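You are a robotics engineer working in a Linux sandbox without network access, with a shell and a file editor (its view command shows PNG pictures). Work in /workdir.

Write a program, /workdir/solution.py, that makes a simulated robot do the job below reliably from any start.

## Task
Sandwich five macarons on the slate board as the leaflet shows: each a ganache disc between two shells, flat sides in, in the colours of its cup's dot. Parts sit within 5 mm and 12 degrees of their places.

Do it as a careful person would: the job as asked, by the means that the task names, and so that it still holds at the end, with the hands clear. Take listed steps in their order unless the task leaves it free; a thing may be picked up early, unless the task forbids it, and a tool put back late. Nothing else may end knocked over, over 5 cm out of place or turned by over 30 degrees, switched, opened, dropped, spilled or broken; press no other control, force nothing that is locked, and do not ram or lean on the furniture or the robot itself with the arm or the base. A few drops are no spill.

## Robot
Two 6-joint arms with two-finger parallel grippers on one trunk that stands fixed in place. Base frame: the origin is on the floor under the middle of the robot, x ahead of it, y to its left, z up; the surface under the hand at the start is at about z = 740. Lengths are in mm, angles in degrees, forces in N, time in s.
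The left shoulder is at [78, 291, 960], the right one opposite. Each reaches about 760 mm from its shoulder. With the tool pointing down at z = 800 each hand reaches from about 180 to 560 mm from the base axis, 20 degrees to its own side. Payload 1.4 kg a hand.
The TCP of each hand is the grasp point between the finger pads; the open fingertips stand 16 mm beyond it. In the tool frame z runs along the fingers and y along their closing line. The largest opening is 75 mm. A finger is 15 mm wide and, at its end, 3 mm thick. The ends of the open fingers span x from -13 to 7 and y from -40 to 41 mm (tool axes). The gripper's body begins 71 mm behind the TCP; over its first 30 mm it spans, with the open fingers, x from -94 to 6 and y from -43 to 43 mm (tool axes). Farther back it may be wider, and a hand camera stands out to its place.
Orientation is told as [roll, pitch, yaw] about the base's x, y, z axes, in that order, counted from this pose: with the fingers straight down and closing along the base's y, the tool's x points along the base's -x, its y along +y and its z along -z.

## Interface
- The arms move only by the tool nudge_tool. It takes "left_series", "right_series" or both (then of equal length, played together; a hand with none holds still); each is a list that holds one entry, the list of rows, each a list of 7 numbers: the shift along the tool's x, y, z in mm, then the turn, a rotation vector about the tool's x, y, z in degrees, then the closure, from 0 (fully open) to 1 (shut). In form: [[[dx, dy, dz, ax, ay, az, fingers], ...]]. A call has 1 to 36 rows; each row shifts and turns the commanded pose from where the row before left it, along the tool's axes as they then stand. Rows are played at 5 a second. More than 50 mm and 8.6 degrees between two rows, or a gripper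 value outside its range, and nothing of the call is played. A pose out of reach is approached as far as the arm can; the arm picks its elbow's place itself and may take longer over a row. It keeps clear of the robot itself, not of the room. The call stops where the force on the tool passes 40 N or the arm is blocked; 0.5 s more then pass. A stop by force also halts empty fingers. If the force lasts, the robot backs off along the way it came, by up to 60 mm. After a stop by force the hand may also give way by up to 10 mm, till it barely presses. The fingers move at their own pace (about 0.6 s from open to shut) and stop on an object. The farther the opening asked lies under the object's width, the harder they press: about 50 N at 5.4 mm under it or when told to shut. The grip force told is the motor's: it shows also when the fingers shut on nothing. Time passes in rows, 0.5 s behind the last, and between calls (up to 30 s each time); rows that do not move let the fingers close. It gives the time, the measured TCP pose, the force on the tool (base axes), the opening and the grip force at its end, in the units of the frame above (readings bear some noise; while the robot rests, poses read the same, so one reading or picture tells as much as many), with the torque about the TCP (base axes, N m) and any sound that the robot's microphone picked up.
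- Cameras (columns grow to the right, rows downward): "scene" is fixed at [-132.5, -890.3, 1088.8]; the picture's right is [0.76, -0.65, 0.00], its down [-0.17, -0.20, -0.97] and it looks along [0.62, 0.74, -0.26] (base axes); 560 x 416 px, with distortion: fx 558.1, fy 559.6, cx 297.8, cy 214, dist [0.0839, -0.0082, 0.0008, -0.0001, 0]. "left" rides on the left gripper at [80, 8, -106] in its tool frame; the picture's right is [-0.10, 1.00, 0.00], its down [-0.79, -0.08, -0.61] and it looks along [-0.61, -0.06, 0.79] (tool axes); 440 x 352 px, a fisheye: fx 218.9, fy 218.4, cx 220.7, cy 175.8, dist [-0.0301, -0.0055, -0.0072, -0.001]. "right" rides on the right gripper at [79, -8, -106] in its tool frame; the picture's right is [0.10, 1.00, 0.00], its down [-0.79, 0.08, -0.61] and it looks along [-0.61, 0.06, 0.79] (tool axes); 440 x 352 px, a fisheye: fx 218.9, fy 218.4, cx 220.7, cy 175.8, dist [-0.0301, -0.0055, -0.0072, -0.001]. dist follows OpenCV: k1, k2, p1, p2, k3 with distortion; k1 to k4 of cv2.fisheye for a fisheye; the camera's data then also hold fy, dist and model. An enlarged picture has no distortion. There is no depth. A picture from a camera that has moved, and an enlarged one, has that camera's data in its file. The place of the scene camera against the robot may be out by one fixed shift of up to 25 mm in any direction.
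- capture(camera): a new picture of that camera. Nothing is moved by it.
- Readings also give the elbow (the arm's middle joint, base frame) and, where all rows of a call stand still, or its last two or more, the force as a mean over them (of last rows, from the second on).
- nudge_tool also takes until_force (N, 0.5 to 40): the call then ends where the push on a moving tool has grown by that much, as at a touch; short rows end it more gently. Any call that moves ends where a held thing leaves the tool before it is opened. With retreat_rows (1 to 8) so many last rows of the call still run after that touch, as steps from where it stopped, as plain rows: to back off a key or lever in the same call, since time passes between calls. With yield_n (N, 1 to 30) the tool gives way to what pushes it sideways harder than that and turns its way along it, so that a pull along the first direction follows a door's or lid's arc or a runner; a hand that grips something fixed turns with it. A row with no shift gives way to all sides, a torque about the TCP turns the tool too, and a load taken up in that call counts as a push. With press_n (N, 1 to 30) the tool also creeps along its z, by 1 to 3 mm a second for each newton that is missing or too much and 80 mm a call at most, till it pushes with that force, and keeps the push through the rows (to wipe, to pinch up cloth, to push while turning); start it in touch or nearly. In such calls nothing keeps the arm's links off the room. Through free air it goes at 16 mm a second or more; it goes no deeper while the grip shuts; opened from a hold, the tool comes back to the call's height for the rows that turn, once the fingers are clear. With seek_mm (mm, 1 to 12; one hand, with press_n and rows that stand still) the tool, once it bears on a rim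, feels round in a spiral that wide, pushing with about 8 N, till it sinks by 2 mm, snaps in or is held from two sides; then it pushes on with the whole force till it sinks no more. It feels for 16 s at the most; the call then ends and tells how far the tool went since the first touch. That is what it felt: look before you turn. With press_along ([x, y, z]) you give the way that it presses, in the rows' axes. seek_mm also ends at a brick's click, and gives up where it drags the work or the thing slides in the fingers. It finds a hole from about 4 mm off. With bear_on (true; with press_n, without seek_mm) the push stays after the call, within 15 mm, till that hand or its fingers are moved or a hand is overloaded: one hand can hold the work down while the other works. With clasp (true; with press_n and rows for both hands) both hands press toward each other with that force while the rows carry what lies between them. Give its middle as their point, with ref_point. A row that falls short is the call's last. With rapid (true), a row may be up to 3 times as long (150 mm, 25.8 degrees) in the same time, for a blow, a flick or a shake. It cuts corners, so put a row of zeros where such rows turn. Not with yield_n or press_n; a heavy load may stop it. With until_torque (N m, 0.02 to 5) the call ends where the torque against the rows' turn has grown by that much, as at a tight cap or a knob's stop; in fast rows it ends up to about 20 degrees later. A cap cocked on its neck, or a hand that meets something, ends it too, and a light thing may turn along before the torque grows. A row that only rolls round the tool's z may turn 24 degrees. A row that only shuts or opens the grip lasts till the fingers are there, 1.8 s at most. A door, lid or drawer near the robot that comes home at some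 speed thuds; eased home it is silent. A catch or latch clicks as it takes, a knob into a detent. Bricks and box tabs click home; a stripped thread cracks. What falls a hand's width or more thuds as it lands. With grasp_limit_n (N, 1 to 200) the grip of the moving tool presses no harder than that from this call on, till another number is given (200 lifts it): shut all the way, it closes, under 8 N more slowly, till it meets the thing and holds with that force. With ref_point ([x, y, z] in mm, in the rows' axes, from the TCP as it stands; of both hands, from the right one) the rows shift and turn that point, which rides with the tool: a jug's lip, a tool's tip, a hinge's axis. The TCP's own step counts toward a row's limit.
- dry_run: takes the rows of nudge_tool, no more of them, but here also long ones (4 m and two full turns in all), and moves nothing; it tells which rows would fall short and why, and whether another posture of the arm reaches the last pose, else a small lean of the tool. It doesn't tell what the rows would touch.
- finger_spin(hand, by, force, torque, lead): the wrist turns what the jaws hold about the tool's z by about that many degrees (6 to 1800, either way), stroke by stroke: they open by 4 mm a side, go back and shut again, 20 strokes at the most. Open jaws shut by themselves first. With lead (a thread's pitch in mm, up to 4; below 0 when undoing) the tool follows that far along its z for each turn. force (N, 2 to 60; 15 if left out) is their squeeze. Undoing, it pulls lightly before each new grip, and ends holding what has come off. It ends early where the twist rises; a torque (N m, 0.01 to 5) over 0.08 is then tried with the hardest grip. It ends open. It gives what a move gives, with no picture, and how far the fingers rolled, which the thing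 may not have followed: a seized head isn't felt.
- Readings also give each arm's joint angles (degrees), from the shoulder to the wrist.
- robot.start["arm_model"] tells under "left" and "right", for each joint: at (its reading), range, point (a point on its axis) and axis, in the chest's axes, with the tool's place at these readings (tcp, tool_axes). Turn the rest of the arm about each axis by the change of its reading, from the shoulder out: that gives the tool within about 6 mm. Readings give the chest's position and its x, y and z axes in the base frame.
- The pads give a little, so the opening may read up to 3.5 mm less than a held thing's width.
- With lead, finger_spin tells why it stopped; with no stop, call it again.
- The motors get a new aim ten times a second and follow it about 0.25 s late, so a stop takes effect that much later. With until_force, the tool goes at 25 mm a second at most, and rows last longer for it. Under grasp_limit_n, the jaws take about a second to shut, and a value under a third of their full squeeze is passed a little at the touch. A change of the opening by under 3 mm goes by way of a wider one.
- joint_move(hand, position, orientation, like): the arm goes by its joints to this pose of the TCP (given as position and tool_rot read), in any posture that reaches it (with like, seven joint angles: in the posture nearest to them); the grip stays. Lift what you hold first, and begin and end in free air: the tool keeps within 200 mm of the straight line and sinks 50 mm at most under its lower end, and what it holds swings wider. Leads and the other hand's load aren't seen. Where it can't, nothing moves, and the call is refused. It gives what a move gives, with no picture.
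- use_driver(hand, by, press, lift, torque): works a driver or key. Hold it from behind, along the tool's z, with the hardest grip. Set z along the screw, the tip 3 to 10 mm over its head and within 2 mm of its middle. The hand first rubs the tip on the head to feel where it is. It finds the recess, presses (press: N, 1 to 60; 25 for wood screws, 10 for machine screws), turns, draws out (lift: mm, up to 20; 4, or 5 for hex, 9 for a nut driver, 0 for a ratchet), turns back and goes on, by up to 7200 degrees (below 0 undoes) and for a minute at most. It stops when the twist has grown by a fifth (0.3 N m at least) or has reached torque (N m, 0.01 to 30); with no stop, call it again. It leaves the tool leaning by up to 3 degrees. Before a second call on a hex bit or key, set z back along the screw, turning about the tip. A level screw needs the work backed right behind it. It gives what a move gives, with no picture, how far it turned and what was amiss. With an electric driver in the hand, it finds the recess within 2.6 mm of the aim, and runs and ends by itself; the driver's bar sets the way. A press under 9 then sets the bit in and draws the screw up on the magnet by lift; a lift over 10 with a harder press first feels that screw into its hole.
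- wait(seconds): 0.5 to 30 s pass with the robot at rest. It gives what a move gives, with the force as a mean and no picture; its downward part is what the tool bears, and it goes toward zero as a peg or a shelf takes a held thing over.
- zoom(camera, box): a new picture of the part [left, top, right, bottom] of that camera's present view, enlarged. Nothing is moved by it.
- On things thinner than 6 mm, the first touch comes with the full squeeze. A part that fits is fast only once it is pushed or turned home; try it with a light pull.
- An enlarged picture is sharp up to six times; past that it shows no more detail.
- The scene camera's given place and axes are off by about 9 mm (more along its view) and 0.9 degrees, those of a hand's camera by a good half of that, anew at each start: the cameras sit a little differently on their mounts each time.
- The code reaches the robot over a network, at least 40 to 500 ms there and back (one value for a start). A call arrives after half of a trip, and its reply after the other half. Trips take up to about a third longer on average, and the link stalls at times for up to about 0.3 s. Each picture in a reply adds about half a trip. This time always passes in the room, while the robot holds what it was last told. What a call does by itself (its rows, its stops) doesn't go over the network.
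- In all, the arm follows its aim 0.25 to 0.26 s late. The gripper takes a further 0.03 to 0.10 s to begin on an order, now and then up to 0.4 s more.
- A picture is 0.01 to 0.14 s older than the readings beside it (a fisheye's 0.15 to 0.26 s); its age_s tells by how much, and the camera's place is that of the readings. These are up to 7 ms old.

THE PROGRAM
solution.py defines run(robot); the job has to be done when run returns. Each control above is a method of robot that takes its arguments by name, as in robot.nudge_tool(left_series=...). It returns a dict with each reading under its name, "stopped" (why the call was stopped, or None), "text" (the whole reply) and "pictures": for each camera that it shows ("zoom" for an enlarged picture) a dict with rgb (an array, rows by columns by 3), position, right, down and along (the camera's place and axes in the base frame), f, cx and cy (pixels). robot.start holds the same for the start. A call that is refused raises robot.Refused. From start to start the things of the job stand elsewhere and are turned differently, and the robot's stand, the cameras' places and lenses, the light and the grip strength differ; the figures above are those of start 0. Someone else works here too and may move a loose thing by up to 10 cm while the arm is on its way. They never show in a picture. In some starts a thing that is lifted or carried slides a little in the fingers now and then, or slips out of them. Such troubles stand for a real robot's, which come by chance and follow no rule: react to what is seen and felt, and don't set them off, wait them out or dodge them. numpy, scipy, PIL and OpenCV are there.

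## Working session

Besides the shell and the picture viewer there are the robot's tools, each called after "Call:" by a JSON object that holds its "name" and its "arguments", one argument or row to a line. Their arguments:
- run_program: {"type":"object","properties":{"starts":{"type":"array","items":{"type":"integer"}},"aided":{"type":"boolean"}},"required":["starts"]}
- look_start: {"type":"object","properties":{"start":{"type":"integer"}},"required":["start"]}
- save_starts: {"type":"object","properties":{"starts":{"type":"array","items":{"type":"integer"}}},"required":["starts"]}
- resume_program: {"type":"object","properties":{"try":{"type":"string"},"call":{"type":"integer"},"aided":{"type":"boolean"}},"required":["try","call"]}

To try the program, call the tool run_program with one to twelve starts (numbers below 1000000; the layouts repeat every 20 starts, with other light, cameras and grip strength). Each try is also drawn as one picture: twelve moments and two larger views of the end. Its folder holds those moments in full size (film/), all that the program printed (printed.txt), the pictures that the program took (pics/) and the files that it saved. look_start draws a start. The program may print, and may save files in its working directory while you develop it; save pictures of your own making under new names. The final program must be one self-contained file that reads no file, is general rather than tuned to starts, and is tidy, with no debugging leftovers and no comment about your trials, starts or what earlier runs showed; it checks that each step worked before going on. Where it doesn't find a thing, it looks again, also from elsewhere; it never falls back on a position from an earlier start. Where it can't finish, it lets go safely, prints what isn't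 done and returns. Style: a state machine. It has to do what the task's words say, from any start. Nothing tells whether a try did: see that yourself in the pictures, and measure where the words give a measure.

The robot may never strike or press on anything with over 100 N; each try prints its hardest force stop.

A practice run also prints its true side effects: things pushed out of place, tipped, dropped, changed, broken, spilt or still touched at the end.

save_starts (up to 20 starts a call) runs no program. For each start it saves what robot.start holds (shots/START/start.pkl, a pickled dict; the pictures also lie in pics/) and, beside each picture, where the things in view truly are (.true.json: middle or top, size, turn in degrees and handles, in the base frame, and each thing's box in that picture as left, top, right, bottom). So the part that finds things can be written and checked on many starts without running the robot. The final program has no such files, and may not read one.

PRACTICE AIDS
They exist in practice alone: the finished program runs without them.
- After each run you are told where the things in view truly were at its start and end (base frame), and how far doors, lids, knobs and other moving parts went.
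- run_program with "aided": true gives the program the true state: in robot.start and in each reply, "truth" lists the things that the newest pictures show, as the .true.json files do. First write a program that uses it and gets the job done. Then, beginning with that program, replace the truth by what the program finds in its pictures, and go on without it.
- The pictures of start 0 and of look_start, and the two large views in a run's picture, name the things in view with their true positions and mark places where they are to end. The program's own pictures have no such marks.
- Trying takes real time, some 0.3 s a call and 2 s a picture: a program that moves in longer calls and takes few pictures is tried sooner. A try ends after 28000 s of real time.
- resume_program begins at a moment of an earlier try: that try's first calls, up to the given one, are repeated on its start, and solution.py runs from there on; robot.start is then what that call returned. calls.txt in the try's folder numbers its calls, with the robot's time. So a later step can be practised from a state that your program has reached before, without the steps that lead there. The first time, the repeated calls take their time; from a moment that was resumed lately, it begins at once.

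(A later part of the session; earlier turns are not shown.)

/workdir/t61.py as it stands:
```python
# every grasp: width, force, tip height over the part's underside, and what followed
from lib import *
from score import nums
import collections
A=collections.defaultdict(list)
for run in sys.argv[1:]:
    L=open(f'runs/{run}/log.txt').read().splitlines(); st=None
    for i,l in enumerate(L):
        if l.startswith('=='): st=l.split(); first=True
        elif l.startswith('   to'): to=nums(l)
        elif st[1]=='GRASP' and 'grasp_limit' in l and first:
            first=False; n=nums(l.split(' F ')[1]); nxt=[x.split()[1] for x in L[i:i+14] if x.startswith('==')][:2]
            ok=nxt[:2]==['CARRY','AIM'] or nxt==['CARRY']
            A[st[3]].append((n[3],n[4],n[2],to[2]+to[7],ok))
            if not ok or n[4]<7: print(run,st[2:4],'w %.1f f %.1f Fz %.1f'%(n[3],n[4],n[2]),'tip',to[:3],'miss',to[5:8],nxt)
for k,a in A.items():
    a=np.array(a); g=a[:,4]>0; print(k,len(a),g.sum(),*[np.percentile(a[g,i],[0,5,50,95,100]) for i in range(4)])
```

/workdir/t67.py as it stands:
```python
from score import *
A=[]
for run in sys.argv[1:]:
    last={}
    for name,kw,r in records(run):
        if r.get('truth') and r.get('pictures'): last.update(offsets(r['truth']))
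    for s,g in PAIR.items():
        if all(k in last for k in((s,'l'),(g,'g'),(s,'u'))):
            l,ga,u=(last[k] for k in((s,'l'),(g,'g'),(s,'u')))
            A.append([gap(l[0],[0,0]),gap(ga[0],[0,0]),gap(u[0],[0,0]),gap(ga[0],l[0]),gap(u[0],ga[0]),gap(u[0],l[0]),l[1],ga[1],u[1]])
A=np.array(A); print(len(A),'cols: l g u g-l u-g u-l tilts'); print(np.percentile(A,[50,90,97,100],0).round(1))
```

```bash
cd /workdir && cat src/f_scene.py
```

```text
# --------------------------------------------------------------------- scene

@dataclass(eq=False)
class Cup:
    """A cup, the colours that its dot asks for, and the parts in it from the bottom up."""
    offset: float
    shell: str
    ganache: str
    stack: list = field(default_factory=list)

    def colour_of(self, kind):
        return self.ganache if kind == 'ganache' else self.shell


@dataclass(eq=False)
class Part:
    kind: str
    cup: Cup
    centre: np.ndarray = None
    mark: Mark = None       # while it lies loose
    flat: float = 0.0       # from -1, seen dome up, to 1, seen flat side up
    colour: np.ndarray = None       # as last seen from close by

    @property
    def name(self):
        return self.cup.colour_of(self.kind)

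    @property
    def placed(self):
        return self in self.cup.stack

    def __str__(self):
        return f'{self.name} ' + ('ganache' if self.kind == 'ganache' else f'{self.kind} shell')

    def put_at(self, centre):
        self.centre, self.mark = centre, Mark(at_height(centre, 0))

    def note_side(self, view):
        """Weigh what this picture tells of a shell's upper side against what was thought of it."""
        if self.kind != 'ganache':
            self.flat = float(np.clip(0.4 * self.flat + flatness(view, self.centre, self.colour), -1, 1))

    def swap_with(self, other):
        self.centre, other.centre = other.centre, self.centre
        self.mark, other.mark = other.mark, self.mark
        self.flat, other.flat = 0.0, self.flat


def on_mark(mark, spot):
    """A spot of a mark's own frame in the base frame."""
    return mark.centre + spot @ turn(mark.yaw * UP).T


def off_mark(mark, point):
    """A point of the base frame in a mark's own frame."""
    return (point - mark.centre) @ turn(mark.yaw * UP)


def board_spot(sort, offset):
    """A rim's or a dot's place in the board's frame, whose x axis runs through the cups."""
    return np.array([offset, -DOT_OFFSET if sort == 'dot' else 0.0, USUAL_Z[sort]])


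def overlay(pairs, tolerance, allowed=lambda shift, yaw: 0.0):
    """The level motion that takes the most first points of these pairs onto their second points.

    Gives it as a mark, with the indexes of the pairs that it fits.  allowed rates the motions."""
    if len(pairs) < 2:
        return None, []
    a, b = (np.array([complex(*pair[k][:2]) for pair in pairs]) for k in (0, 1))
    i, j = np.triu_indices(len(pairs), 1)
    usable = (np.abs(a[i] - a[j]) > 30) & (np.abs(np.abs(a[i] - a[j]) - np.abs(b[i] - b[j])) < tolerance)
    i, j = i[usable], j[usable]
    spin = np.exp(1j * np.angle((b[i] - b[j]) / (a[i] - a[j])))
    moved = (a - (a[i] + a[j])[:, None] / 2) * spin[:, None] + (b[i] + b[j])[:, None] / 2
    votes = np.maximum(1 - (np.abs(moved - b) / tolerance) ** 2, 0).sum(1)
    votes = votes + allowed(np.abs(moved - a).mean(1), np.degrees(np.angle(spin)))
    if not len(votes) or votes.max() < 1:
        return None, []
    fits = np.nonzero(np.abs(moved[votes.argmax()] - b) < tolerance)[0]
    a, b = a[fits], b[fits]
    spin = np.exp(1j * np.angle(np.sum((b - b.mean()) * np.conj(a - a.mean()))))
    shift = b.mean() - a.mean() * spin
    return Mark(np.array([shift.real, shift.imag, 0.0]), float(np.degrees(np.angle(spin)))), fits


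def gather(views, slack):
    """Sort the blobs of these views into things: a mark for each, with its (view, blob) finds."""
    things = {}
    for view in views:
        blobs = find_blobs(view, slack)
        pairs = [(blob, mark) for blob in blobs for mark, ((_, first), *_) in things.items()
                 if blob.sort == first.sort and akin(blob.colour, first.colour)
                 and gap(blob.centre, mark.centre) < 300 * slack]
        motion, _ = overlay([(blob.centre, mark.centre) for blob, mark in pairs], 60 * slack,
                            lambda shift, yaw: -shift / 40 - np.abs(yaw) / 8)
        view.sightings = []
        for blob in blobs:
            place = at_height(blob.centre if motion is None else on_mark(motion, blob.centre), 0)
            near = [mark for other, mark in pairs if other is blob and gap(place, mark.centre) < 70 * slack]
            mark = min(near, key=lambda m: gap(place, m.centre), default=Mark(place))
            things.setdefault(mark, []).append((view, blob))
            view.sightings.append(rough_sighting(view, blob, mark))
    return things


def find_leaflet(views):
    """The middle of the leaflet's lower edge and the way its back faces: a light sheet's width on the dark table."""
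    step = 3.0
    xs, ys = np.arange(200, 800, step), np.arange(-700, 350, step)
    plane = np.stack(np.broadcast_arrays(xs, ys[:, None], TABLE_Z), -1)
    layers = []
    for view in views:
        pixels = view.pixels(plane)
        dark = 0.3 * np.percentile(view.rgb, 97)
        layers.append((np.log(np.maximum(view.colours(pixels).mean(2), dark)).astype(np.float32),
                       np.pad(view.shows(pixels)[4:-4, 4:-4], 4).astype(np.float32)))
    width = int(2 * LEAFLET_HALF_WIDTH / step)
    best, middle = (0.45, None), np.array([len(xs), len(ys)]) / 2
    for yaw in range(-36, 37, 2):
        warp = cv2.getRotationMatrix2D(middle, yaw, 1)
        rise, seen = 0, 0.05
        for layer in layers:
            light, shown = (cv2.warpAffine(image, warp, (len(xs), len(ys))) for image in layer)
            both = cv2.erode(shown, np.ones((1, 9)), borderValue=0) > 0.99
            change = cv2.blur(np.roll(light, -2, 1) - np.roll(light, 2, 1), (3, 1))
            rise, seen = rise + np.clip(change / 0.6, 0, 1) * both, seen + both
        edge = (rise / seen).astype(np.float32)
        ends = cv2.blur(edge, (1, 12))
        score = cv2.blur(edge, (1, width), borderType=cv2.BORDER_CONSTANT)
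        score -= 0.4 * sum(np.roll(ends, way * (width // 2 + 8), 0) for way in (1, -1))
        row, column = np.unravel_index(score.argmax(), score.shape)
        if score[row, column] > best[0]:
            x, y = cv2.invertAffineTransform(warp) @ [column, row, 1] * step + [xs[0], ys[0]]
            best = score[row, column], Mark(np.array([x, y, 0.0]), float(yaw))
            second = score[:, np.abs(np.arange(len(xs)) - column) > 10].max()  #dbg
    dbg('leaflet', best[1] and ('%.2f %.2f' % (best[0], second), best[1].centre, best[1].yaw))  #dbg
    return best[1]


def is_sound(sighting, view, guess, reach, least_share):
    """Whether an outline fit really found a thing of the right size near the guess."""
    if sighting is None or sighting.share < least_share or sighting.agreement < LEAST_AGREEMENT:
        return False
    centre, surprise = sighting.centre_at(view, guess[2])
    return gap(centre, guess) < 1.6 * reach and abs(surprise) < 5


def looks_like(rgb, name, margin=1.0):
    """Whether no other colour of its sort fits better by more than this margin."""
    rivals = SHELL_COLOURS if name in SHELL_COLOURS else GANACHE_COLOURS
    return unlikeness(rgb, name) < margin + min(2.5, *(unlikeness(rgb, rival) for rival in rivals))


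def fit_part(view, kind, guess, reach):
    """Fit a part's outline as level, unless it fits clearly better when tilted."""
    level = fit_outline(view, kind, guess, reach)
    if level is None or level.agreement > 0.85:
        return level
    tilted = fit_outline(view, kind, guess, reach, slant=6)
    return tilted if tilted and tilted.agreement > level.agreement + 0.1 else level


def sight_part(view, part, reach):
    """The part's sighting near its known place, if its size and colour are right."""
    sighting = fit_part(view, part.kind, part.centre, reach)
    sound = is_sound(sighting, view, part.centre, reach, 0.45) and looks_like(sighting.colour, part.name, 2.6)
    return sighting if sound else None


class Disc:
    """What some pictures tell of a loose disc that has no name yet."""

    def __init__(self, mark, finds):
        finds = sorted(finds, key=lambda find: -find[0].pixels_per_mm(find[1].centre))
        self.view, blob = finds[0]
        self.pixel = self.view.pixels(at_height(mark.centre, USUAL_Z['disc']))
        self.colours = [blob.colour for _, blob in finds[:5]]
        ground = self.view.colour_around(blob.centre, 0.75 * blob.width)
        self.on_dark = ground is not None and ground.mean() < 0.55 * np.percentile(self.view.rgb, 97)
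        self.flat = float(np.clip(sum(self._flatness(*find) for find in finds), -1, 1))

    @staticmethod
    def _flatness(view, blob):
        sighting = fit_outline(view, 'lower', blob.centre, 6)
        if not is_sound(sighting, view, blob.centre, 6, 0.45):
            return 0.0
        return flatness(view, sighting.centre_at(view, blob.centre[2])[0], sighting.colour)

    def centre_at(self, z):
        return self.view.on_plane(self.pixel, z)

    def doubt(self, part, may_have_moved):
        """How much speaks against this being that part.  Glare pales some colours, so the best one counts most."""
        unlike = [unlikeness(colour, part.name) for colour in self.colours]
        way = 0 if part.centre is None else gap(self.centre_at(part.centre[2]), part.centre)
        if way > 20 and not may_have_moved:
            return MOST_DOUBT
        return ((np.mean(unlike) + min(unlike)) / 2 + max(-FLAT_UP[part.kind] * self.flat, 0) * may_have_moved
                + 1 / len(unlike) + min(way / 150, 1))


class Scene:
    """What is known of the leaflet, the board and the parts."""

    def __init__(self):
        self.leaflet = self.board = self.board_mark = None
        self.cups, self.parts = [], []
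        self.free_spots = []
        self.ledges = np.zeros((0, 3))      # points on the trays' edges, where these run close to a part

    def place_of(self, part):
        return on_mark(self.board, np.array([part.cup.offset, 0.0, STACK_Z[part.kind]]))

    def slate_distance(self, points):
        return box_distance(off_mark(self.board, points), *SLATE)

    def ledge_distance(self, points):
        return np.linalg.norm((points[..., None, :] - self.ledges)[..., :2], axis=-1).min(-1, initial=np.inf)

    def note_ledges(self, view, part):
        """Remember a tray's edge that may be in the fingers' way; gives whether it is nearer than was known."""
        known = self.ledge_distance(part.centre)
        if part.centre[2] < SLATE_Z:
            reach = (DIAMETER[part.kind] + OPEN_BY) / 2 + LEDGE_ROOM
            self.ledges = np.vstack([self.ledges, find_ledges(view, part.centre, reach)])
        return self.ledge_distance(part.centre) < known - 3

    def known_parts(self):
        return [part for part in self.parts if part.centre is not None]

    def twin_of(self, part):
        """The other shell of this one's colour, if it lies loose."""
        twins = (other for other in self.parts if other.name == part.name and other is not part and other.mark)
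        return next(twins, None)

    def look_alike(self, part):
        """Another loose part of this kind whose colour fits clearly better what was seen in this one's place."""
        best = min((other for other in self.parts if other.mark and other.kind == part.kind),
                   key=lambda other: unlikeness(part.colour, other.name) - 0.7 * (other is part))
        return None if best is part else best

    def is_upside_down(self, part):
        """Whether a shell may lie the wrong side up for its layer; while its twin isn't known, a doubt is enough."""
        twin, wanted = self.twin_of(part), FLAT_UP[part.kind]
        return wanted * part.flat < (0.5 + 0.6 * min(wanted * twin.flat, 0) if twin else -SIDE_CLEAR)

    def blocks_a_cup(self, part):
        return part.centre is not None and any(gap(part.centre, self.place_of(other)) < 46 for other in self.parts)

    def block_out(self, view, but=()):
        view.block_out([(part.kind, part.centre) for part in self.known_parts() if part not in but])

    def _on_table(self, things):
        """Leave out what only seems to lie there: the leaflet's print and the neighbours' things."""
        def plausible(mark):
            behind, aside, _ = off_mark(self.leaflet, mark.centre)
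            return abs(aside) < 560 and (behind < 0 or abs(aside) > LEAFLET_HALF_WIDTH)
        return {mark: finds for mark, finds in things.items() if plausible(mark)}

    def read_board(self, things, views):
        """Find the board for the first time and read its dots."""
        pairs = [(board_spot(finds[0][1].sort, offset), mark.centre) for offset in CUP_OFFSETS
                 for mark, finds in self._on_table(things).items() if finds[0][1].sort != 'disc']
        board, fits = overlay(pairs, 8)
        if len(fits) < 6 or np.ptp([pairs[i][0][0] for i in fits]) < np.ptp(CUP_OFFSETS):
            return False
        rings, cores = [], []
        for offset in CUP_OFFSETS:
            dot = on_mark(board, board_spot('dot', offset))
            readings = []
            for view in sorted(views, key=lambda v: -v.pixels_per_mm(dot)):
                sighting = fit_outline(view, 'dot', dot, 6)
                if len(readings) < 4 and is_sound(sighting, view, dot, 6, 0.7):
                    readings.append([view.colour_around(sighting.centre(view), radius) for radius in (9.5, 2)])
            readings = [reading for reading in readings if all(colour is not None for colour in reading)]
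            if not readings:
                return False
            rings.append([ring for ring, _ in readings])
            cores.append([core for _, core in readings])
        self.cups = [Cup(*cup) for cup in zip(CUP_OFFSETS, name_each(rings, SHELL_COLOURS),
                                              name_each(cores, GANACHE_COLOURS))]
        self.parts = [Part(kind, cup) for kind in LAYERS for cup in self.cups]
        self.board, self.board_mark = board, Mark(board.centre, board.yaw)
        return True

    def find_board(self, view):
        """Look for the board anew, by its rims, its dots and what is stacked on it."""
        view.block_out()
        pairs, coloured = [], []
        for blob in find_blobs(view, 0.2):
            for cup in self.cups:
                if blob.sort == 'disc' and cup.stack and looks_like(blob.colour, cup.stack[-1].name):
                    top = view.on_plane(view.pixels(blob.centre), cup.stack[-1].centre[2])
                    pairs.append((board_spot('rim', cup.offset), top))
                elif blob.sort == 'rim' or blob.sort == 'dot' and looks_like(blob.colour, cup.shell):
                    pairs.append((board_spot(blob.sort, cup.offset), blob.centre))
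                else:
                    continue
                coloured.append(blob.sort != 'rim')
        board, fits = overlay(pairs, 7)
        if len(fits) < 3 or not any(coloured[i] for i in fits):
            return False
        if max(gap(on_mark(board, pairs[i][0]), on_mark(self.board, pairs[i][0])) for i in fits) > 5:
            self._shift_board(board)
            self.board_mark = Mark(board.centre, board.yaw)
        return True

    def _shift_board(self, board):
        for part in self.parts:
            if part.placed:
                part.centre = on_mark(board, off_mark(self.board, part.centre))
        self.board = board

    def support_under(self, disc, part):
        """The height of what a loose disc lies on: another part, the slate, a light tray or the dark table."""
        for other in sorted(self.known_parts(), key=lambda other: -other.centre[2]):
            z = other.centre[2] + HALF_HEIGHT[other.kind]
            if other is not part and gap(disc.centre_at(z + 5), other.centre) < 20:
                return z
        if self.slate_distance(disc.centre_at(SLATE_Z + 5) - 6 * UP) == 0:
            return SLATE_Z
        return TABLE_Z if disc.on_dark else TRAY_Z

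    def find_parts(self, things, wanted):
        """Tell which of these things the wanted parts are; gives those that were found."""
        discs = [Disc(mark, finds) for mark, finds in self._on_table(things).items() if finds[0][1].sort == 'disc']
        parts = wanted + [part for part in self.known_parts() if part not in wanted]
        costs = np.reshape([disc.doubt(part, part in wanted) for part in parts for disc in discs], (len(parts), -1))
        if discs and not self.known_parts():
            costs = costs + self._straying(parts, discs, costs)
        found = []
        for row, column in zip(*linear_sum_assignment(np.minimum(costs, MOST_DOUBT))):
            part, disc = parts[row], discs[column]
            if part in wanted: dbg('  find', part, disc.centre_at(749), '%.2f %.2f' % (costs[row, column], disc.flat))  #dbg
            if part in wanted and costs[row, column] < MOST_DOUBT:
                support = TRAY_Z if part.centre is None else self.support_under(disc, part)
                part.put_at(disc.centre_at(support + HALF_HEIGHT[part.kind]))
                part.flat, part.colour = disc.flat, disc.colours[0]
                found.append(part)
        return found

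    @staticmethod
    def _straying(parts, discs, costs):
        """Further doubt for each part and disc: the shells lie together on one tray, the ganache on another."""
        places = np.array([disc.centre_at(USUAL_Z['disc']) for disc in discs])
        likeliest, fillings = places[costs.argmin(1)], np.array([part.kind == 'ganache' for part in parts])
        middles = np.array([np.median(likeliest[fillings == filling], 0) for filling in fillings])
        return np.clip((np.linalg.norm(places - middles[:, None], axis=-1) - TRAY_REACH) / 60, 0, 2)

    def find_strays(self, view, seen, wanted):
        """Look in a wide picture for this part, and for the others that aren't where they were."""
        view.block_out()
        strays = [part for part in self.known_parts() if part is wanted or part.mark and part not in seen
                  and view.pixels_per_mm(part.centre) > 0.7 and view.shows(view.ring(part.centre, 24)).all()]
        return wanted in self.find_parts(gather([copy(view)], 0.18), strays)

    def sight(self, view, reach):
        """Measure the board and the parts in a picture, where they are expected."""
        self.block_out(view)
        found = [(sight_part(view, part, reach), part.mark, part.centre[2] * UP)
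                 for part in self.parts if part.mark is not None]
        found += [(sight_part(view, top, reach), self.board_mark, off_mark(self.board, top.centre))
                  for cup in self.cups for top in cup.stack[-1:]]
        for cup, sort in itertools.product(self.cups, ('dot', 'rim')):
            spot = board_spot(sort, cup.offset)
            sighting = fit_outline(view, sort, on_mark(self.board, spot), reach)
            if is_sound(sighting, view, on_mark(self.board, spot), reach, 0.3):
                found.append((sighting, self.board_mark, spot))
        view.sightings = [replace(sighting, mark=mark, spot=spot) for sighting, mark, spot in found if sighting]

    def lies_right(self, view, part):
        """Whether this picture shows a part in its place."""
        sighting, place = sight_part(view, part, 5), self.place_of(part)
        dbg('  below', sighting and sighting.centre_at(view, place[2])[0] - place, true_offset(part))  #dbg
        return sighting is not None and gap(sighting.centre_at(view, place[2])[0], place) < ALLOWED

    def adopt_marks(self):
        self.board = Mark(self.board_mark.centre, self.board_mark.yaw)
        for part in self.parts:
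            if part.mark is not None:
                part.centre = at_height(part.mark.centre, part.centre[2])

    def observe(self, hand, view):
        """Learn from a picture taken at work; gives the loose parts that it confirms, and whether the board too."""
        self.sight(view, 5)
        hand.model.learn(view)
        places = [(sighting, sighting.centre_at(view, sighting.spot[2])[0]) for sighting in view.sightings]
        seen = []
        for part, (sighting, centre) in itertools.product(self.parts, places):
            if sighting.mark is part.mark:
                seen.append(part)
                if view.pixels_per_mm(centre) > 1.2:
                    part.centre, part.colour = centre, sighting.colour
                    if gap(centre, part.mark.centre) > 2.5:
                        part.put_at(centre)
        dbg('  obs', ['%s %.1f' % (p.name[:3] + p.kind[0], p.flat) for p in seen], len(places), 'drift', view.drift[3:], 'z', np.array([s.centre(view)[2] - s.spot[2] for s, _ in places]))  #dbg
        return seen, self._confirm_board(view, [(s.spot, centre) for s, centre in places if s.mark is self.board_mark])

    def _confirm_board(self, view, pairs):
        """Fit the board to pairs of a spot on it and where that was seen."""
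        board, fits = overlay(pairs, 2.5)
        if len(fits) < 2 or not self._colours_agree(view, board):
            return False
        misses = np.array([pairs[i][1] - on_mark(self.board_mark, pairs[i][0]) for i in fits])
        dbg('  board', len(fits), 'of', len(pairs), misses.mean(0), misses.std(0))  #dbg
        if np.linalg.norm(misses, axis=1).max() < 3:
            board = Mark(self.board_mark.centre + misses.mean(0) * [1, 1, 0], self.board_mark.yaw)
        elif len(fits) > 2:
            self.board_mark = Mark(board.centre, board.yaw)
        else:
            return False
        self._shift_board(board)
        return True

    def _colours_agree(self, view, board):
        """Guards against taking one cup for its neighbour."""
        colours = [(view.colour_around(on_mark(board, board_spot('dot', cup.offset)), 9.5, SLATE_Z), cup.shell)
                   for cup in self.cups]
        votes = [looks_like(colour, name) for colour, name in colours if colour is not None]
        return 2 * sum(votes) >= len(votes)
```

```bash
cd /workdir && cat src/h_job.py
```

```text
# ------------------------------------------------------------- state machine

class State(Enum):
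    SURVEY = auto()
    CHOOSE = auto()
    APPROACH = auto()
    SWAP = auto()
    GRASP = auto()
    CARRY = auto()
    AIM = auto()
    CLOSE_IN = auto()
    SET_DOWN = auto()
    RELEASE = auto()
    CHECK = auto()
    SEEK_PART = auto()
    SEEK_BOARD = auto()
    TURN_BACK = auto()
    INSPECT = auto()
    WIND_UP = auto()
    DONE = auto()


class Job:
    """Each state is a method that does one step, checks it and names the next state."""

    def __init__(self, robot):
        self.robot = robot
        self.right, self.left = Hand(robot, 'right'), Hand(robot, 'left')
        self.scene = Scene()
        self.planner = Planner(self.scene, [self.right, self.left])
        self.hand = None            # the one that is away from its parking place
        self.transfer = None
        self.yaw = 0.0
        self.grip = None            # the held part's middle from the fingertips, in tool axes
        self.origin = None          # where the held part lay
        self.tries = Counter()
        self.inspected = set()      # cups
        self.given_up = {}          # cup: why

    def run(self):
        state = State.SURVEY
        while state is not State.DONE:
            dbg('==', state.name, self.transfer and str(self.transfer.part))  #dbg
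            try:
                state = getattr(self, state.name.lower())()
            except self.robot.Refused as refusal:
                print(f'The robot refused a call: {refusal}')
                state = State.DONE if state is State.WIND_UP else State.WIND_UP
        self.report()

    def report(self):
        if not self.scene.parts:
            print('Not done: the board and the parts were not found.')
        for part in self.scene.parts:
            if not part.placed:
                print(f'Not done: the {part} is not in its place; {self.given_up.get(part.cup, "the work broke off")}.')

    # -- helpers

    @property
    def part(self):
        return self.transfer.part

    def too_often(self, what, limit):
        """Counts a try at something and tells whether it was one too many."""
        self.tries[what] += 1
        return self.tries[what] > limit

    def give_up(self, part, why):
        self.given_up[part.cup] = f'the {part} {why}'
        return State.CHOOSE

    def travel(self, goal):
        """Go to a stance by a free way.  If that fails, the planner will shun the stance."""
        route = self.planner.route(self.hand, goal, self.transfer and self.part)
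        if route is not None and self.hand.move(route):
            return True
        self.planner.failed.append((self.hand, goal))
        return False

    def take_turn(self, hand):
        """Park the other hand before this one works."""
        if self.hand not in (None, hand):
            self.hand.set_opening(FULL_OPENING)
            if not (self.scene.parts and self.travel(self.hand.park)):
                self.hand.move([self.hand.stance().at(self.hand.park.tip[2]), self.hand.park])
        self.hand = hand

    def rise(self):
        stance = self.hand.stance()
        return stance.tip[2] > HOVER_Z - 5 or self.hand.move([stance.at(HOVER_Z)], pace=0.5)

    def try_otherwise(self, stance, state):
        """Back away from a stance that didn't serve, and shun it from now on."""
        self.planner.failed.append((self.hand, stance))
        self.rise()
        return state

    def holds_part(self):
        return self.hand.closure == 1 and -6 < self.hand.opening - DIAMETER[self.part.kind] < 3

    def lost_part(self):
        """The fingers are empty; the part lies somewhere below them."""
        self.grip = None
        self.part.centre = at_height(self.hand.pose()[0], TRAY_Z + HALF_HEIGHT[self.part.kind])
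        self.inspected.clear()
        return State.SEEK_PART

    def goal(self):
        return self.scene.place_of(self.part) if self.transfer.spot is None else self.transfer.spot

    def grasp_stance(self):
        pitch = self.transfer.pitch
        return Stance(grasp_tip(self.part.kind, self.part.centre, self.yaw, pitch), self.yaw, pitch)

    def release_stance(self, above):
        pitch = self.transfer.pitch
        return Stance(self.goal() + above * UP - attitude(self.yaw, pitch) @ self.grip, self.yaw, pitch)

    def held_centre(self):
        tip, rot = self.hand.pose()
        return tip + rot @ self.grip

    def observe(self, close_up=True):
        """Take a picture; gives it, the loose parts that it confirms and whether it confirms the board."""
        view = self.hand.look(close_up)
        if self.grip is not None:
            self.part.centre = self.held_centre()
        return view, *self.scene.observe(self.hand, view)

    def sight_held(self, view):
        """The held part's sighting; it may have slid in the fingers."""
        view.block_out()
        rot, expected = self.hand.pose()[1], self.held_centre()
        for slide in (0, 5, -5, 10):
            sighting = fit_part(view, self.part.kind, expected + rot @ [-slide, 0, 0], 5)
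            if sighting and sighting.share > 0.33 and sighting.agreement > 0.65:
                dbg('  held', self.grip, 'miss', rot.T @ (sighting.centre(view) - expected), '%.2f %.2f' % (sighting.share, sighting.agreement), slide)  #dbg
                return replace(sighting, local=sighting.local * HELD_LOOKS)
        dbg('  held: not seen')  #dbg
        return None

    def measure_grip(self, view):
        """Weigh where the part is seen in the fingers against where it was thought to be; gives the sighting."""
        sighting = self.sight_held(view)
        if sighting is not None:
            rot = self.hand.pose()[1]
            weights = sighting.weights @ view.rot.T @ rot
            normal, miss = weights.T @ weights, (sighting.centre(view) - self.held_centre()) @ rot
            self.grip = self.grip + np.linalg.solve(normal + np.diag(1 / GRIP_SPREAD ** 2), normal @ miss)
        return sighting

    # -- states

    def survey(self):
        """Look round with both hands, calibrate them, and find the leaflet, the board and the parts."""
        if self.too_often('survey', 3):
            return State.WIND_UP
        scene, hands = self.scene, (self.right, self.left)
        elsewhere = (self.tries['survey'] - 1) * np.array([-15.0, 25.0, 15.0])
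        scene.cups, scene.parts = [], []
        self.take_turn(self.left)
        self.look_round(self.right, FIRST_LOOKS, elsewhere)
        self.register((0.3, 0.2))
        scene.leaflet = find_leaflet(self.right.model.survey)
        if scene.leaflet is None:
            return State.SURVEY
        shift = elsewhere + (scene.leaflet.centre - NEAR_LEAFLET) * [1, 0.6, 0]
        for hand in hands:
            self.look_round(hand, CLOSE_LOOKS[hand.side], shift)
        things = self.register((0.3, 0.2, 0.15))
        views = self.right.model.survey + self.left.model.survey
        if any(hand.model.fingertips is None for hand in hands) or not scene.read_board(things, views):
            return State.SURVEY
        if len(scene.find_parts(things, scene.parts)) < len(scene.parts) and self.tries['survey'] < 2:
            return State.SURVEY
        for reach in (7, 4, 3):
            for view in views:
                scene.sight(view, reach)
            for hand in hands:
                hand.model.solve((10, 5, 3, 3))
            scene.adopt_marks()
        scene.leaflet = find_leaflet(self.right.model.survey) or scene.leaflet
        dbg([(c.shell, c.ganache) for c in scene.cups], scene.board, [h.model.flaws for h in hands])  #dbg
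        return State.CHOOSE

    def look_round(self, hand, stances, shift):
        self.take_turn(hand)
        model = hand.model
        for numbers in stances:
            stance = stance_of(*numbers)
            hand.move([replace(stance, tip=stance.tip + shift)], rest=2)
            model.survey.append(hand.look())
            if stance.pitch >= 25:
                model.survey.append(hand.look(close_up=True))
        close_ups = [view for view in model.survey if view.fisheye is None]
        model.fingertips = find_fingertips(close_ups, model.mount_pos, model.mount_rot)

    def register(self, slacks):
        """Calibrate both hands roughly from the round things in their pictures; gives those things."""
        views = self.right.model.survey + self.left.model.survey
        for slack in slacks:
            for view in views:
                view.block_out()
            things = gather(views, slack)
            self.right.model.solve()
            self.left.model.solve()
        return things

    def choose(self):
        """Take the part that is easiest to bring in the lowest open layer; but first clear the cups of later parts."""
        waiting = [part for part in self.scene.parts if not part.placed and part.cup not in self.given_up]
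        if not waiting:
            return State.INSPECT
        layer = [part for part in waiting if part.kind == waiting[0].kind]
        strays = [part for part in waiting if part not in layer and self.scene.blocks_a_cup(part)]
        transfers = (list(filter(None, (self.planner.transfer(part, aside=True) for part in strays)))
                     or list(filter(None, (self.planner.transfer(part) for part in layer if part.centre is not None))))
        if not transfers:
            return self.give_up(layer[0], 'was not found' if layer[0].centre is None else 'is out of reach')
        last = self.transfer and self.part
        transfer = min(transfers, key=lambda t: t.cost + (t.hand is not self.hand) - 2 * (t.part is last))
        dbg('  plan', transfer.part, transfer.hand.side, transfer.pitch, transfer.spot, transfer.cost)  #dbg
        if self.too_often(transfer.part, 10):
            return self.give_up(transfer.part, 'could not be brought there')
        self.take_turn(transfer.hand)
        self.transfer = transfer
        return State.APPROACH

    def approach(self):
        """Bring the open fingers just over the part, looking at it on the way down."""
        hand, part = self.hand, self.part
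        self.yaw = self.planner.best_yaw(hand, part, part.centre, self.transfer.pitch)
        hand.set_opening(DIAMETER[part.kind] + OPEN_BY)
        if self.yaw is None or not self.travel(self.grasp_stance().at(HOVER_Z)):
            return State.CHOOSE
        view, seen, _ = self.observe()
        if part not in seen:
            return self.try_otherwise(self.grasp_stance(), State.SEEK_PART)
        if norm(part.centre - self.scene.place_of(part)) < GOOD_WITHIN:
            return State.CHECK
        part.note_side(view)
        dbg('  side', part.flat)  #dbg
        side_shows = part.kind == 'lower' or not self.scene.blocks_a_cup(part)
        if self.scene.look_alike(part) or side_shows and self.scene.is_upside_down(part):
            return State.SWAP
        if self.scene.note_ledges(view, part):
            dbg('  ledge', self.scene.ledge_distance(part.centre))  #dbg
            return State.CHOOSE
        over = self.grasp_stance().at(part.centre[2] + viewing_height(self.transfer.pitch))
        if not hand.move([over], pace=0.4):
            return self.try_otherwise(over, State.CHOOSE)
        if part not in self.observe()[1]:
            return self.try_otherwise(over, State.SEEK_PART)
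        return State.SWAP if self.scene.look_alike(part) else State.GRASP

    def swap(self):
        """The thing has another part's colour, or the wrong side up: the two change roles, or it gets another look."""
        self.rise()
        if self.too_often(('swap', self.part), 4):
            return self.give_up(self.part, 'lies the wrong side up')
        other = self.scene.look_alike(self.part) or self.scene.twin_of(self.part)
        if other is None:
            return self.try_otherwise(self.grasp_stance(), State.CHOOSE)
        self.part.swap_with(other)
        return State.CHOOSE

    def grasp(self):
        """Go down round the part, shut gently and lift it.  A hand whose fingers have slid off goes deeper."""
        hand, part, stance = self.hand, self.part, self.grasp_stance()
        stance = stance.at(stance.tip[2] - 0.8 * min(self.tries['slid off', hand], 2))
        hand.ease_down(stance)
        miss = hand.pose()[0] - stance.tip
        if norm(miss[:2]) > 3.5 or miss[2] > 3:
            return self.try_otherwise(stance, State.CHOOSE)
        hand.grip(0)
        tip, rot = hand.pose()
        if self.holds_part():
            self.rise()
        if not self.holds_part():
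            self.tries['slid off', hand] += 1
            hand.grip(DIAMETER[part.kind] + OPEN_BY)
            return self.try_otherwise(stance, State.SEEK_PART)
        self.grip, self.origin, part.mark = (part.centre - tip) @ rot * [1, 0, 1], part.centre, None
        if abs(part.centre[2] - HALF_HEIGHT[part.kind] - TRAY_Z) < 1:
            self.scene.free_spots.append(at_height(part.centre, TRAY_Z))
        return State.CARRY

    def carry(self):
        """Bring the part over its goal."""
        self.rise()
        self.yaw = self.planner.best_yaw(self.hand, self.part, self.goal(), self.transfer.pitch)
        arrived = self.holds_part() and self.yaw is not None and self.travel(self.release_stance(0).at(HOVER_Z))
        if not self.holds_part():
            return self.lost_part()
        if not arrived:
            return State.TURN_BACK if self.yaw is None or self.too_often(('carry', self.part), 3) else State.CARRY
        return State.AIM

    def aim(self):
        """See the goal, what already lies there, and the part in the fingers."""
        view, _, board_seen = self.observe()
        if self.transfer.spot is None:
            if not board_seen:
                return State.SEEK_BOARD
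            stack = self.part.cup.stack
            if stack and not self.scene.lies_right(view, stack[-1]) and not self.too_often(('below', self.part), 1):
                below = stack.pop()
                below.put_at(below.centre)
                return State.TURN_BACK
        self.measure_grip(view)
        return State.CLOSE_IN

    def close_in(self):
        """Bring the part just over its goal, and see both once more."""
        over = self.release_stance(viewing_height(self.transfer.pitch))
        arrived = self.hand.move([over], pace=0.4)
        if not self.holds_part():
            return self.lost_part()
        if not arrived:
            return self.try_otherwise(over, State.TURN_BACK if self.too_often(('carry', self.part), 3) else State.CARRY)
        view, _, board_seen = self.observe()
        self.measure_grip(view)
        return State.SET_DOWN if board_seen or self.transfer.spot is not None else State.SEEK_BOARD

    def set_down(self):
        """Lower the part onto its goal and see whether it is in the right place; if not, lift it a little."""
        hand, part = self.hand, self.part
        hand.ease_down(self.release_stance(0), SET_HEIGHTS[part.kind])
        if not self.holds_part():
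            return self.lost_part()
        view = self.observe()[0]
        sighting, centre, goal = self.measure_grip(view), self.held_centre(), self.goal()
        tip, rot = hand.pose()
        if sighting is not None:
            centre = sighting.centre_at(view, goal[2] if part.kind == 'ganache' else max(goal[2], centre[2]))[0]
        dbg('  rests', centre - goal, 'by grip', self.held_centre() - goal, true_offset(part))  #dbg
        part.centre = at_height(centre, goal[2])
        if self.transfer.spot is not None or gap(centre, goal) < AIM_WITHIN or self.too_often(('set', part), 2):
            return State.RELEASE
        self.grip = (centre - tip) @ rot
        hand.move([hand.stance().at(tip[2] + 14)], pace=0.4)
        return State.CLOSE_IN

    def release(self):
        """Open and lift the empty fingers."""
        self.hand.grip(DIAMETER[self.part.kind] + 10)
        self.grip = None
        self.part.put_at(self.part.centre)
        self.rise()
        return State.CHECK

    def check(self):
        """See that the part lies where it should; if not, it counts as loose again."""
        part = self.part
        view, seen, board_seen = self.observe()
        if part not in seen:
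            return State.SEEK_PART
        if self.transfer.spot is not None:
            return State.CHOOSE
        if not board_seen:
            return State.SEEK_BOARD
        part.note_side(view)
        if part.kind == 'lower' and part.flat < -SIDE_CLEAR:
            return State.SWAP
        off = gap(part.centre, self.scene.place_of(part))
        dbg('  check', part.centre - self.scene.place_of(part), part.flat, true_offset(part))  #dbg
        if off < GOOD_WITHIN or off < ALLOWED and self.too_often(('mend', part), 2):
            part.mark = None
            part.cup.stack.append(part)
        return State.CHOOSE

    def seek_part(self):
        """Look for a part that isn't where it was thought to be, from one place after another."""
        scene, part = self.scene, self.part
        self.rise()
        self.hand.set_opening(FULL_OPENING)
        for hand, stance in self.planner.lookouts(part.centre, self.hand):
            self.take_turn(hand)
            self.travel(stance)
            view, seen, board_seen = self.observe(close_up=False)
            if not board_seen:
                scene.find_board(view)
            if part in seen or scene.find_strays(view, seen, part):
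                return State.CHOOSE
        return self.give_up(part, 'was lost from sight')

    def seek_board(self):
        """Look for the board, which isn't where it was thought to be."""
        hand, holding = self.hand, self.grip is not None
        self.rise()
        if not self.too_often(('board', self.part), 4):
            for other, stance in self.planner.lookouts(self.scene.place_of(self.part), hand):
                if holding and other is not hand:
                    continue
                self.take_turn(other)
                self.travel(replace(stance, pitch=self.transfer.pitch) if holding else stance)
                if holding and not self.holds_part():
                    return self.lost_part()
                if self.scene.find_board(other.look()):
                    return State.CARRY if holding else State.SEEK_PART
        self.give_up(self.part, 'could not be aimed at its cup')
        return State.TURN_BACK if holding else State.CHOOSE

    def turn_back(self):
        """The goal can't be had with this hold: bring the part to a free spot, or else back to where it lay."""
        if self.too_often(('back', self.part), 4):
            return State.WIND_UP
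        spot = self.planner.resting_spot(self.hand, self.part, self.transfer.pitch)
        self.transfer.spot = self.origin if spot is None else spot
        self.tries['carry', self.part] = 0
        return State.CARRY

    def inspect(self):
        """Look once more at the top of every stack."""
        cup = next((cup for cup in self.scene.cups if cup not in self.inspected and cup not in self.given_up), None)
        if cup is None:
            return State.WIND_UP
        self.inspected.add(cup)
        transfer = self.planner.transfer(cup.stack[-1])
        if transfer is None:
            return State.INSPECT
        self.take_turn(transfer.hand)
        self.transfer = replace(transfer, spot=None)
        self.yaw = self.planner.best_yaw(self.hand, self.part, self.part.centre, transfer.pitch)
        if not self.travel(self.grasp_stance().at(HOVER_Z + 15)):
            return State.INSPECT
        cup.stack.pop().put_at(self.part.centre)
        return State.CHECK

    def wind_up(self):
        """Put down what is still held, and park."""
        if self.grip is not None and self.holds_part():
            self.hand.ease_down(self.hand.stance().at(TABLE_Z))
            self.hand.grip(DIAMETER[self.part.kind] + 10)
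        if self.hand is not None:
            self.rise()
            self.take_turn(None)
        return State.DONE


def run(robot):
    Job(robot).run()
```

```bash
cd /workdir && grep -c ledge runs/023*/log.txt; wc -l runs/023*/log.txt; python3 score.py runs/023* 2>&1 | tail -30; python3 t61.py runs/023* 2>&1 | tail -20; tail -n 3 runs/023*/printed.txt
```

```text
runs/023_start122/log.txt:2
runs/023_start124/log.txt:1
runs/023_start125/log.txt:1
runs/023_start131/log.txt:3
runs/023_start132/log.txt:2
runs/023_start133/log.txt:1
runs/023_start134/log.txt:1
runs/023_start135/log.txt:1
runs/023_start138/log.txt:1
runs/023_start139/log.txt:1
  1239 runs/023_start122/log.txt
  1307 runs/023_start124/log.txt
  1187 runs/023_start125/log.txt
  1293 runs/023_start131/log.txt
  1198 runs/023_start132/log.txt
  1133 runs/023_start133/log.txt
  1375 runs/023_start134/log.txt
  1436 runs/023_start135/log.txt
  1249 runs/023_start138/log.txt
  1261 runs/023_start139/log.txt
 12678 total
Traceback (most recent call last):
  File "/workdir/score.py", line 19, in <module>
    R=records(run); last={}; first={}; st=None
  File "/workdir/lib.py", line 18, in records
    f=open(f'/workdir/runs/{run}/rec.pkl','rb'); o=[]
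FileNotFoundError: [Errno 2] No such file or directory: '/workdir/runs/runs/023_start122/rec.pkl'
Traceback (most recent call last):
  File "/workdir/t61.py", line 7, in <module>
    L=open(f'runs/{run}/log.txt').read().splitlines(); st=None
      ~~~~^^^^^^^^^^^^^^^^^^^^^^^
FileNotFoundError: [Errno 2] No such file or directory: 'runs/runs/023_start122/log.txt'
==> runs/023_start122/printed.txt <==

==> runs/023_start124/printed.txt <==

==> runs/023_start125/printed.txt <==

==> runs/023_start131/printed.txt <==

==> runs/023_start132/printed.txt <==

==> runs/023_start133/printed.txt <==

==> runs/023_start134/printed.txt <==

==> runs/023_start135/printed.txt <==

==> runs/023_start138/printed.txt <==

==> runs/023_start139/printed.txt <==
```

```bash
cd /workdir && R=$(ls runs | grep ^023); python3 score.py $R 2>&1 | tail -30; python3 t61.py $R 2>&1 | tail -20; python3 t67.py $R | tail; grep -h ledge runs/023*/log.txt; for r in $R; do echo $r $(grep -o '^.*== [A-Z_]*' runs/$r/log.txt | awk '{print $NF}' | sort | uniq -c | tr -s ' \n' ' '); done
```

```text
start122 l3.0>1.3 g0.3>0.3 u1.3>1.3 | l1.3>0.3 g1.3>1.3 u1.3>1.3 | l1.0>0.9 g1.8>1.8 u1.0>1.0 | l1.3>0.6 g1.0>1.0 u0.5>0.5 | l1.2>1.0 g0.7>0.7 u2.0>2.0
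start124 l2.3>2.3 g1.4>1.4 u1.8>1.8 | l2.4>1.4 g1.2>1.2 u1.8>1.8 | l1.4>0.5 g2.8>2.8 u1.5>1.5 | l0.6>0.6 g1.0>1.0 u1.2>1.2 | l0.8>0.8 g0.8>1.6 u2.2>2.2
start125 l0.8>0.8 g0.8>0.8 u0.8>0.8 | l0.7>0.7 g1.4>1.4 u1.4>1.4 | l0.9>0.9 g1.3>1.3 u1.5>1.5 | l1.9>0.4 g1.6>1.6 u0.7>0.7 | l1.4>0.8 g1.1>1.1 u2.0>2.0
start131 l1.0>1.0 g1.6>1.6 u3.0>3.0 | l0.6>0.6 g0.8>0.8 u2.4>2.4 | l1.5>0.8 g2.2>2.2 u1.2>1.2 | l1.6>1.0 g1.6>1.6 u2.3>2.3 | l2.4>0.9 g0.8>0.8 u0.9>0.9
start132 l2.2>0.7 g0.7>0.7 u0.6>0.6 | l1.0>0.4 g1.4>1.4 u1.0>1.0 | l0.6>0.6 g2.8>2.8 u0.9>0.9 | l1.2>0.2 g1.2>1.2 u1.0>1.0 | l0.6>0.6 g1.3>1.3 u1.4>1.4
start133 l0.8>0.8 g0.8>0.8 u0.7>0.7 | l1.9>0.6 g1.1>1.2 u2.1>2.1 | l1.6>0.6 g1.5>1.5 u1.8>1.8 | l1.8>1.2 g0.2>1.2 u2.3>2.3 | l2.5>1.0 g2.4>2.4 u1.6>1.6
start134 l0.2>0.2 g2.4>2.4 u0.9>0.9 | l0.8>0.8 g1.5>1.5 u1.4>1.4 | l0.6>0.6 g2.3>2.3 u0.9>0.9 | l0.8>0.8 g0.3>0.3 u1.4>1.4 | l1.1>1.1 g0.4>0.4 u1.1>1.1
start135 l0.3>0.3 g3.4>2.5 u2.5>2.5 | l1.3>0.4 g0.4>0.4 u1.4>1.4 | l1.3>0.6 g3.4>3.4 u1.3>1.3 | l0.4>0.4 g0.8>0.8 u1.4>1.4 | l2.2>0.3 g1.7>1.7 u2.8>2.8
start138 l1.5>0.7 g0.8>0.8 u3.2>3.2 | l1.2>0.7 g1.1>1.1 u1.3>1.3 | l0.8>0.7 g3.6>4.3 u1.8>1.8 | l1.3>0.5 g0.6>0.6 u1.6>1.6 | l0.8>0.8 g0.8>0.8 u0.8>0.8
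start139 l1.2>0.4 g1.9>1.9 u0.7>0.7 | l1.7>0.3 g1.7>0.7 u1.6>1.6 | l0.3>0.3 g1.2>1.2 u2.4>2.4 | l1.6>0.2 g1.2>1.2 u1.0>1.0 | l1.6>1.0 g1.2>1.2 u2.4>2.4
023_start125 ['blue', 'upper'] w 40.0 f 6.6 Fz 1.8 tip [341.9 159.5 746.9] miss [0.6 0.9 0.8] ['CARRY', 'AIM']
023_start125 ['green', 'upper'] w 39.2 f 5.6 Fz -0.3 tip [473.9 159.7 747.9] miss [ 0.1 -0.1 -0.8] ['CARRY', 'SEEK_PART']
023_start132 ['blue', 'upper'] w 40.0 f 6.6 Fz -0.2 tip [283.3 155.7 747.4] miss [-0.1  1.7  1.9] ['CARRY', 'AIM']
023_start132 ['brown', 'upper'] w 39.0 f 12.9 Fz -0.2 tip [482.5 164.2 747.1] miss [ 1.4 -0.4  1.5] ['CARRY', 'SEEK_PART']
023_start133 ['purple', 'upper'] w 39.8 f 6.5 Fz 0.0 tip [354.5 284.2 748.3] miss [-0.8 -0.  -0.4] ['CARRY', 'AIM']
023_start133 ['blue', 'upper'] w 38.9 f 6.5 Fz 2.1 tip [283.8 218.  747.2] miss [0.7 0.3 1.3] ['CARRY', 'AIM']
023_start134 ['purple', 'lower'] w 39.3 f 6.8 Fz 3.2 tip [523.2  73.2 749.4] miss [ 1.3 -0.7  0.6] ['CARRY', 'AIM']
023_start134 ['brown', 'lower'] w 39.6 f 6.9 Fz 1.3 tip [659.8  73.8 753.2] miss [-2.3  1.3 -6.8] ['CARRY', 'AIM']
023_start134 ['yellow', 'upper'] w 38.7 f 6.5 Fz 2.5 tip [387.2 135.6 747.8] miss [-1.2 -0.2 -2.3] ['CARRY', 'AIM']
023_start134 ['brown', 'upper'] w 32.8 f 6.7 Fz 6.5 tip [386.1  68.1 748.2] miss [-0.4  0.  -0.9] ['SEEK_PART', 'CHOOSE']
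023_start135 ['green', 'lower'] w 39.9 f 6.4 Fz 2.1 tip [385.1  35.9 750.7] miss [ 0.4  0.4 -0.4] ['CARRY', 'AIM']
023_start135 ['brown', 'lower'] w 40.2 f 6.3 Fz 0.2 tip [382.5  37.6 749.8] miss [-1.3 -1.2 -1.8] ['CARRY', 'AIM']
023_start135 ['brown', 'upper'] w 38.8 f 9.5 Fz 4.0 tip [654.  118.1 750.3] miss [-1.8  1.3 -3.6] ['CARRY', 'SEEK_PART']
023_start138 ['blue', 'upper'] w 39.8 f 6.5 Fz -0.6 tip [383.3 176.8 748.2] miss [ 0.9 -0.7 -1.5] ['CARRY', 'AIM']
023_start139 ['green', 'lower'] w 40.0 f 6.0 Fz 0.7 tip [547.5 201.8 750.6] miss [-0.3 -0.  -0.4] ['CARRY', 'AIM']
023_start139 ['chocolate', 'ganache'] w 37.1 f 6.9 Fz 3.7 tip [ 381.6 -465.   747.2] miss [ 0.4 -0.1  0.9] ['CARRY', 'AIM']
023_start139 ['blue', 'upper'] w 39.9 f 6.2 Fz 0.9 tip [413.3 273.  747. ] miss [0.6 0.8 0.5] ['CARRY', 'AIM']
lower 63 63 [38.6 38.7 39.5 40.  40.2] [ 6.   6.8 12.1 14.1 14.9] [-1.  -0.4  0.7  4.7  5.5] [746.4 747.4 749.  750.3 750.7]
ganache 51 51 [36.5 36.5 36.8 37.1 37.3] [ 6.6  7.  11.4 13.9 14.6] [-0.7 -0.2  1.   2.7  4.5] [745.7 746.2 747.6 748.8 768.3]
upper 73 69 [38.4 38.6 39.4 39.9 40. ] [ 6.2  6.5 11.7 14.  15.1] [-0.6 -0.2  1.1  4.5  5.7] [744.4 745.5 747.1 749.1 750.2]
50 cols: l g u g-l u-g u-l tilts
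[[0.7 1.2 1.4 1.4 1.4 1.4 0.  0.  0. ]
 [1.1 2.4 2.4 2.3 3.2 2.2 0.  0.  0. ]
 [1.3 3.1 2.9 2.8 3.9 3.  0.  0.  0. ]
 [2.3 4.3 3.2 3.6 5.  3.6 0.  0.  0. ]]
  ledge 26.68332812825267
  ledge 37.00000000000002
  ledge 30.0
  ledge 27.0
  ledge 28.00000000000001
  ledge 26.000000000000046
  ledge 28.99999999999998
  ledge 26.000000000000004
  ledge 36.00000000000003
  ledge 30.000000000000032
  ledge 29.0
  ledge 29.0
  ledge 31.14482300479489
  ledge 30.99999999999998
023_start122 18 AIM 22 APPROACH 18 CARRY 23 CHECK 28 CHOOSE 20 CLOSE_IN 19 GRASP 6 INSPECT 18 RELEASE 1 SEEK_PART 20 SET_DOWN 1 SURVEY 1 WIND_UP
023_start124 17 AIM 23 APPROACH 17 CARRY 22 CHECK 29 CHOOSE 20 CLOSE_IN 18 GRASP 6 INSPECT 17 RELEASE 3 SEEK_PART 20 SET_DOWN 2 SURVEY 1 SWAP 1 WIND_UP
023_start125 17 AIM 21 APPROACH 18 CARRY 22 CHECK 27 CHOOSE 18 CLOSE_IN 18 GRASP 6 INSPECT 17 RELEASE 3 SEEK_PART 18 SET_DOWN 1 SURVEY 1 WIND_UP
023_start131 19 AIM 25 APPROACH 19 CARRY 24 CHECK 31 CHOOSE 20 CLOSE_IN 20 GRASP 6 INSPECT 19 RELEASE 1 SEEK_PART 20 SET_DOWN 1 SURVEY 1 SWAP 1 WIND_UP
023_start132 17 AIM 20 APPROACH 18 CARRY 22 CHECK 26 CHOOSE 20 CLOSE_IN 18 GRASP 6 INSPECT 17 RELEASE 1 SEEK_PART 20 SET_DOWN 1 SURVEY 1 WIND_UP
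023_start133 16 AIM 18 APPROACH 16 CARRY 21 CHECK 24 CHOOSE 19 CLOSE_IN 16 GRASP 6 INSPECT 16 RELEASE 1 SEEK_PART 19 SET_DOWN 1 SURVEY 1 WIND_UP
023_start134 21 AIM 23 APPROACH 21 CARRY 26 CHECK 29 CHOOSE 21 CLOSE_IN 22 GRASP 6 INSPECT 21 RELEASE 1 SEEK_PART 21 SET_DOWN 1 SURVEY 1 WIND_UP
023_start135 20 AIM 23 APPROACH 21 CARRY 25 CHECK 29 CHOOSE 26 CLOSE_IN 22 GRASP 6 INSPECT 20 RELEASE 1 SEEK_PART 26 SET_DOWN 1 SURVEY 1 WIND_UP
023_start138 19 AIM 23 APPROACH 19 CARRY 25 CHECK 29 CHOOSE 19 CLOSE_IN 20 GRASP 6 INSPECT 19 RELEASE 19 SET_DOWN 1 SURVEY 1 WIND_UP
023_start139 19 AIM 20 APPROACH 19 CARRY 24 CHECK 26 CHOOSE 22 CLOSE_IN 19 GRASP 6 INSPECT 19 RELEASE 22 SET_DOWN 1 SURVEY 1 WIND_UP
```

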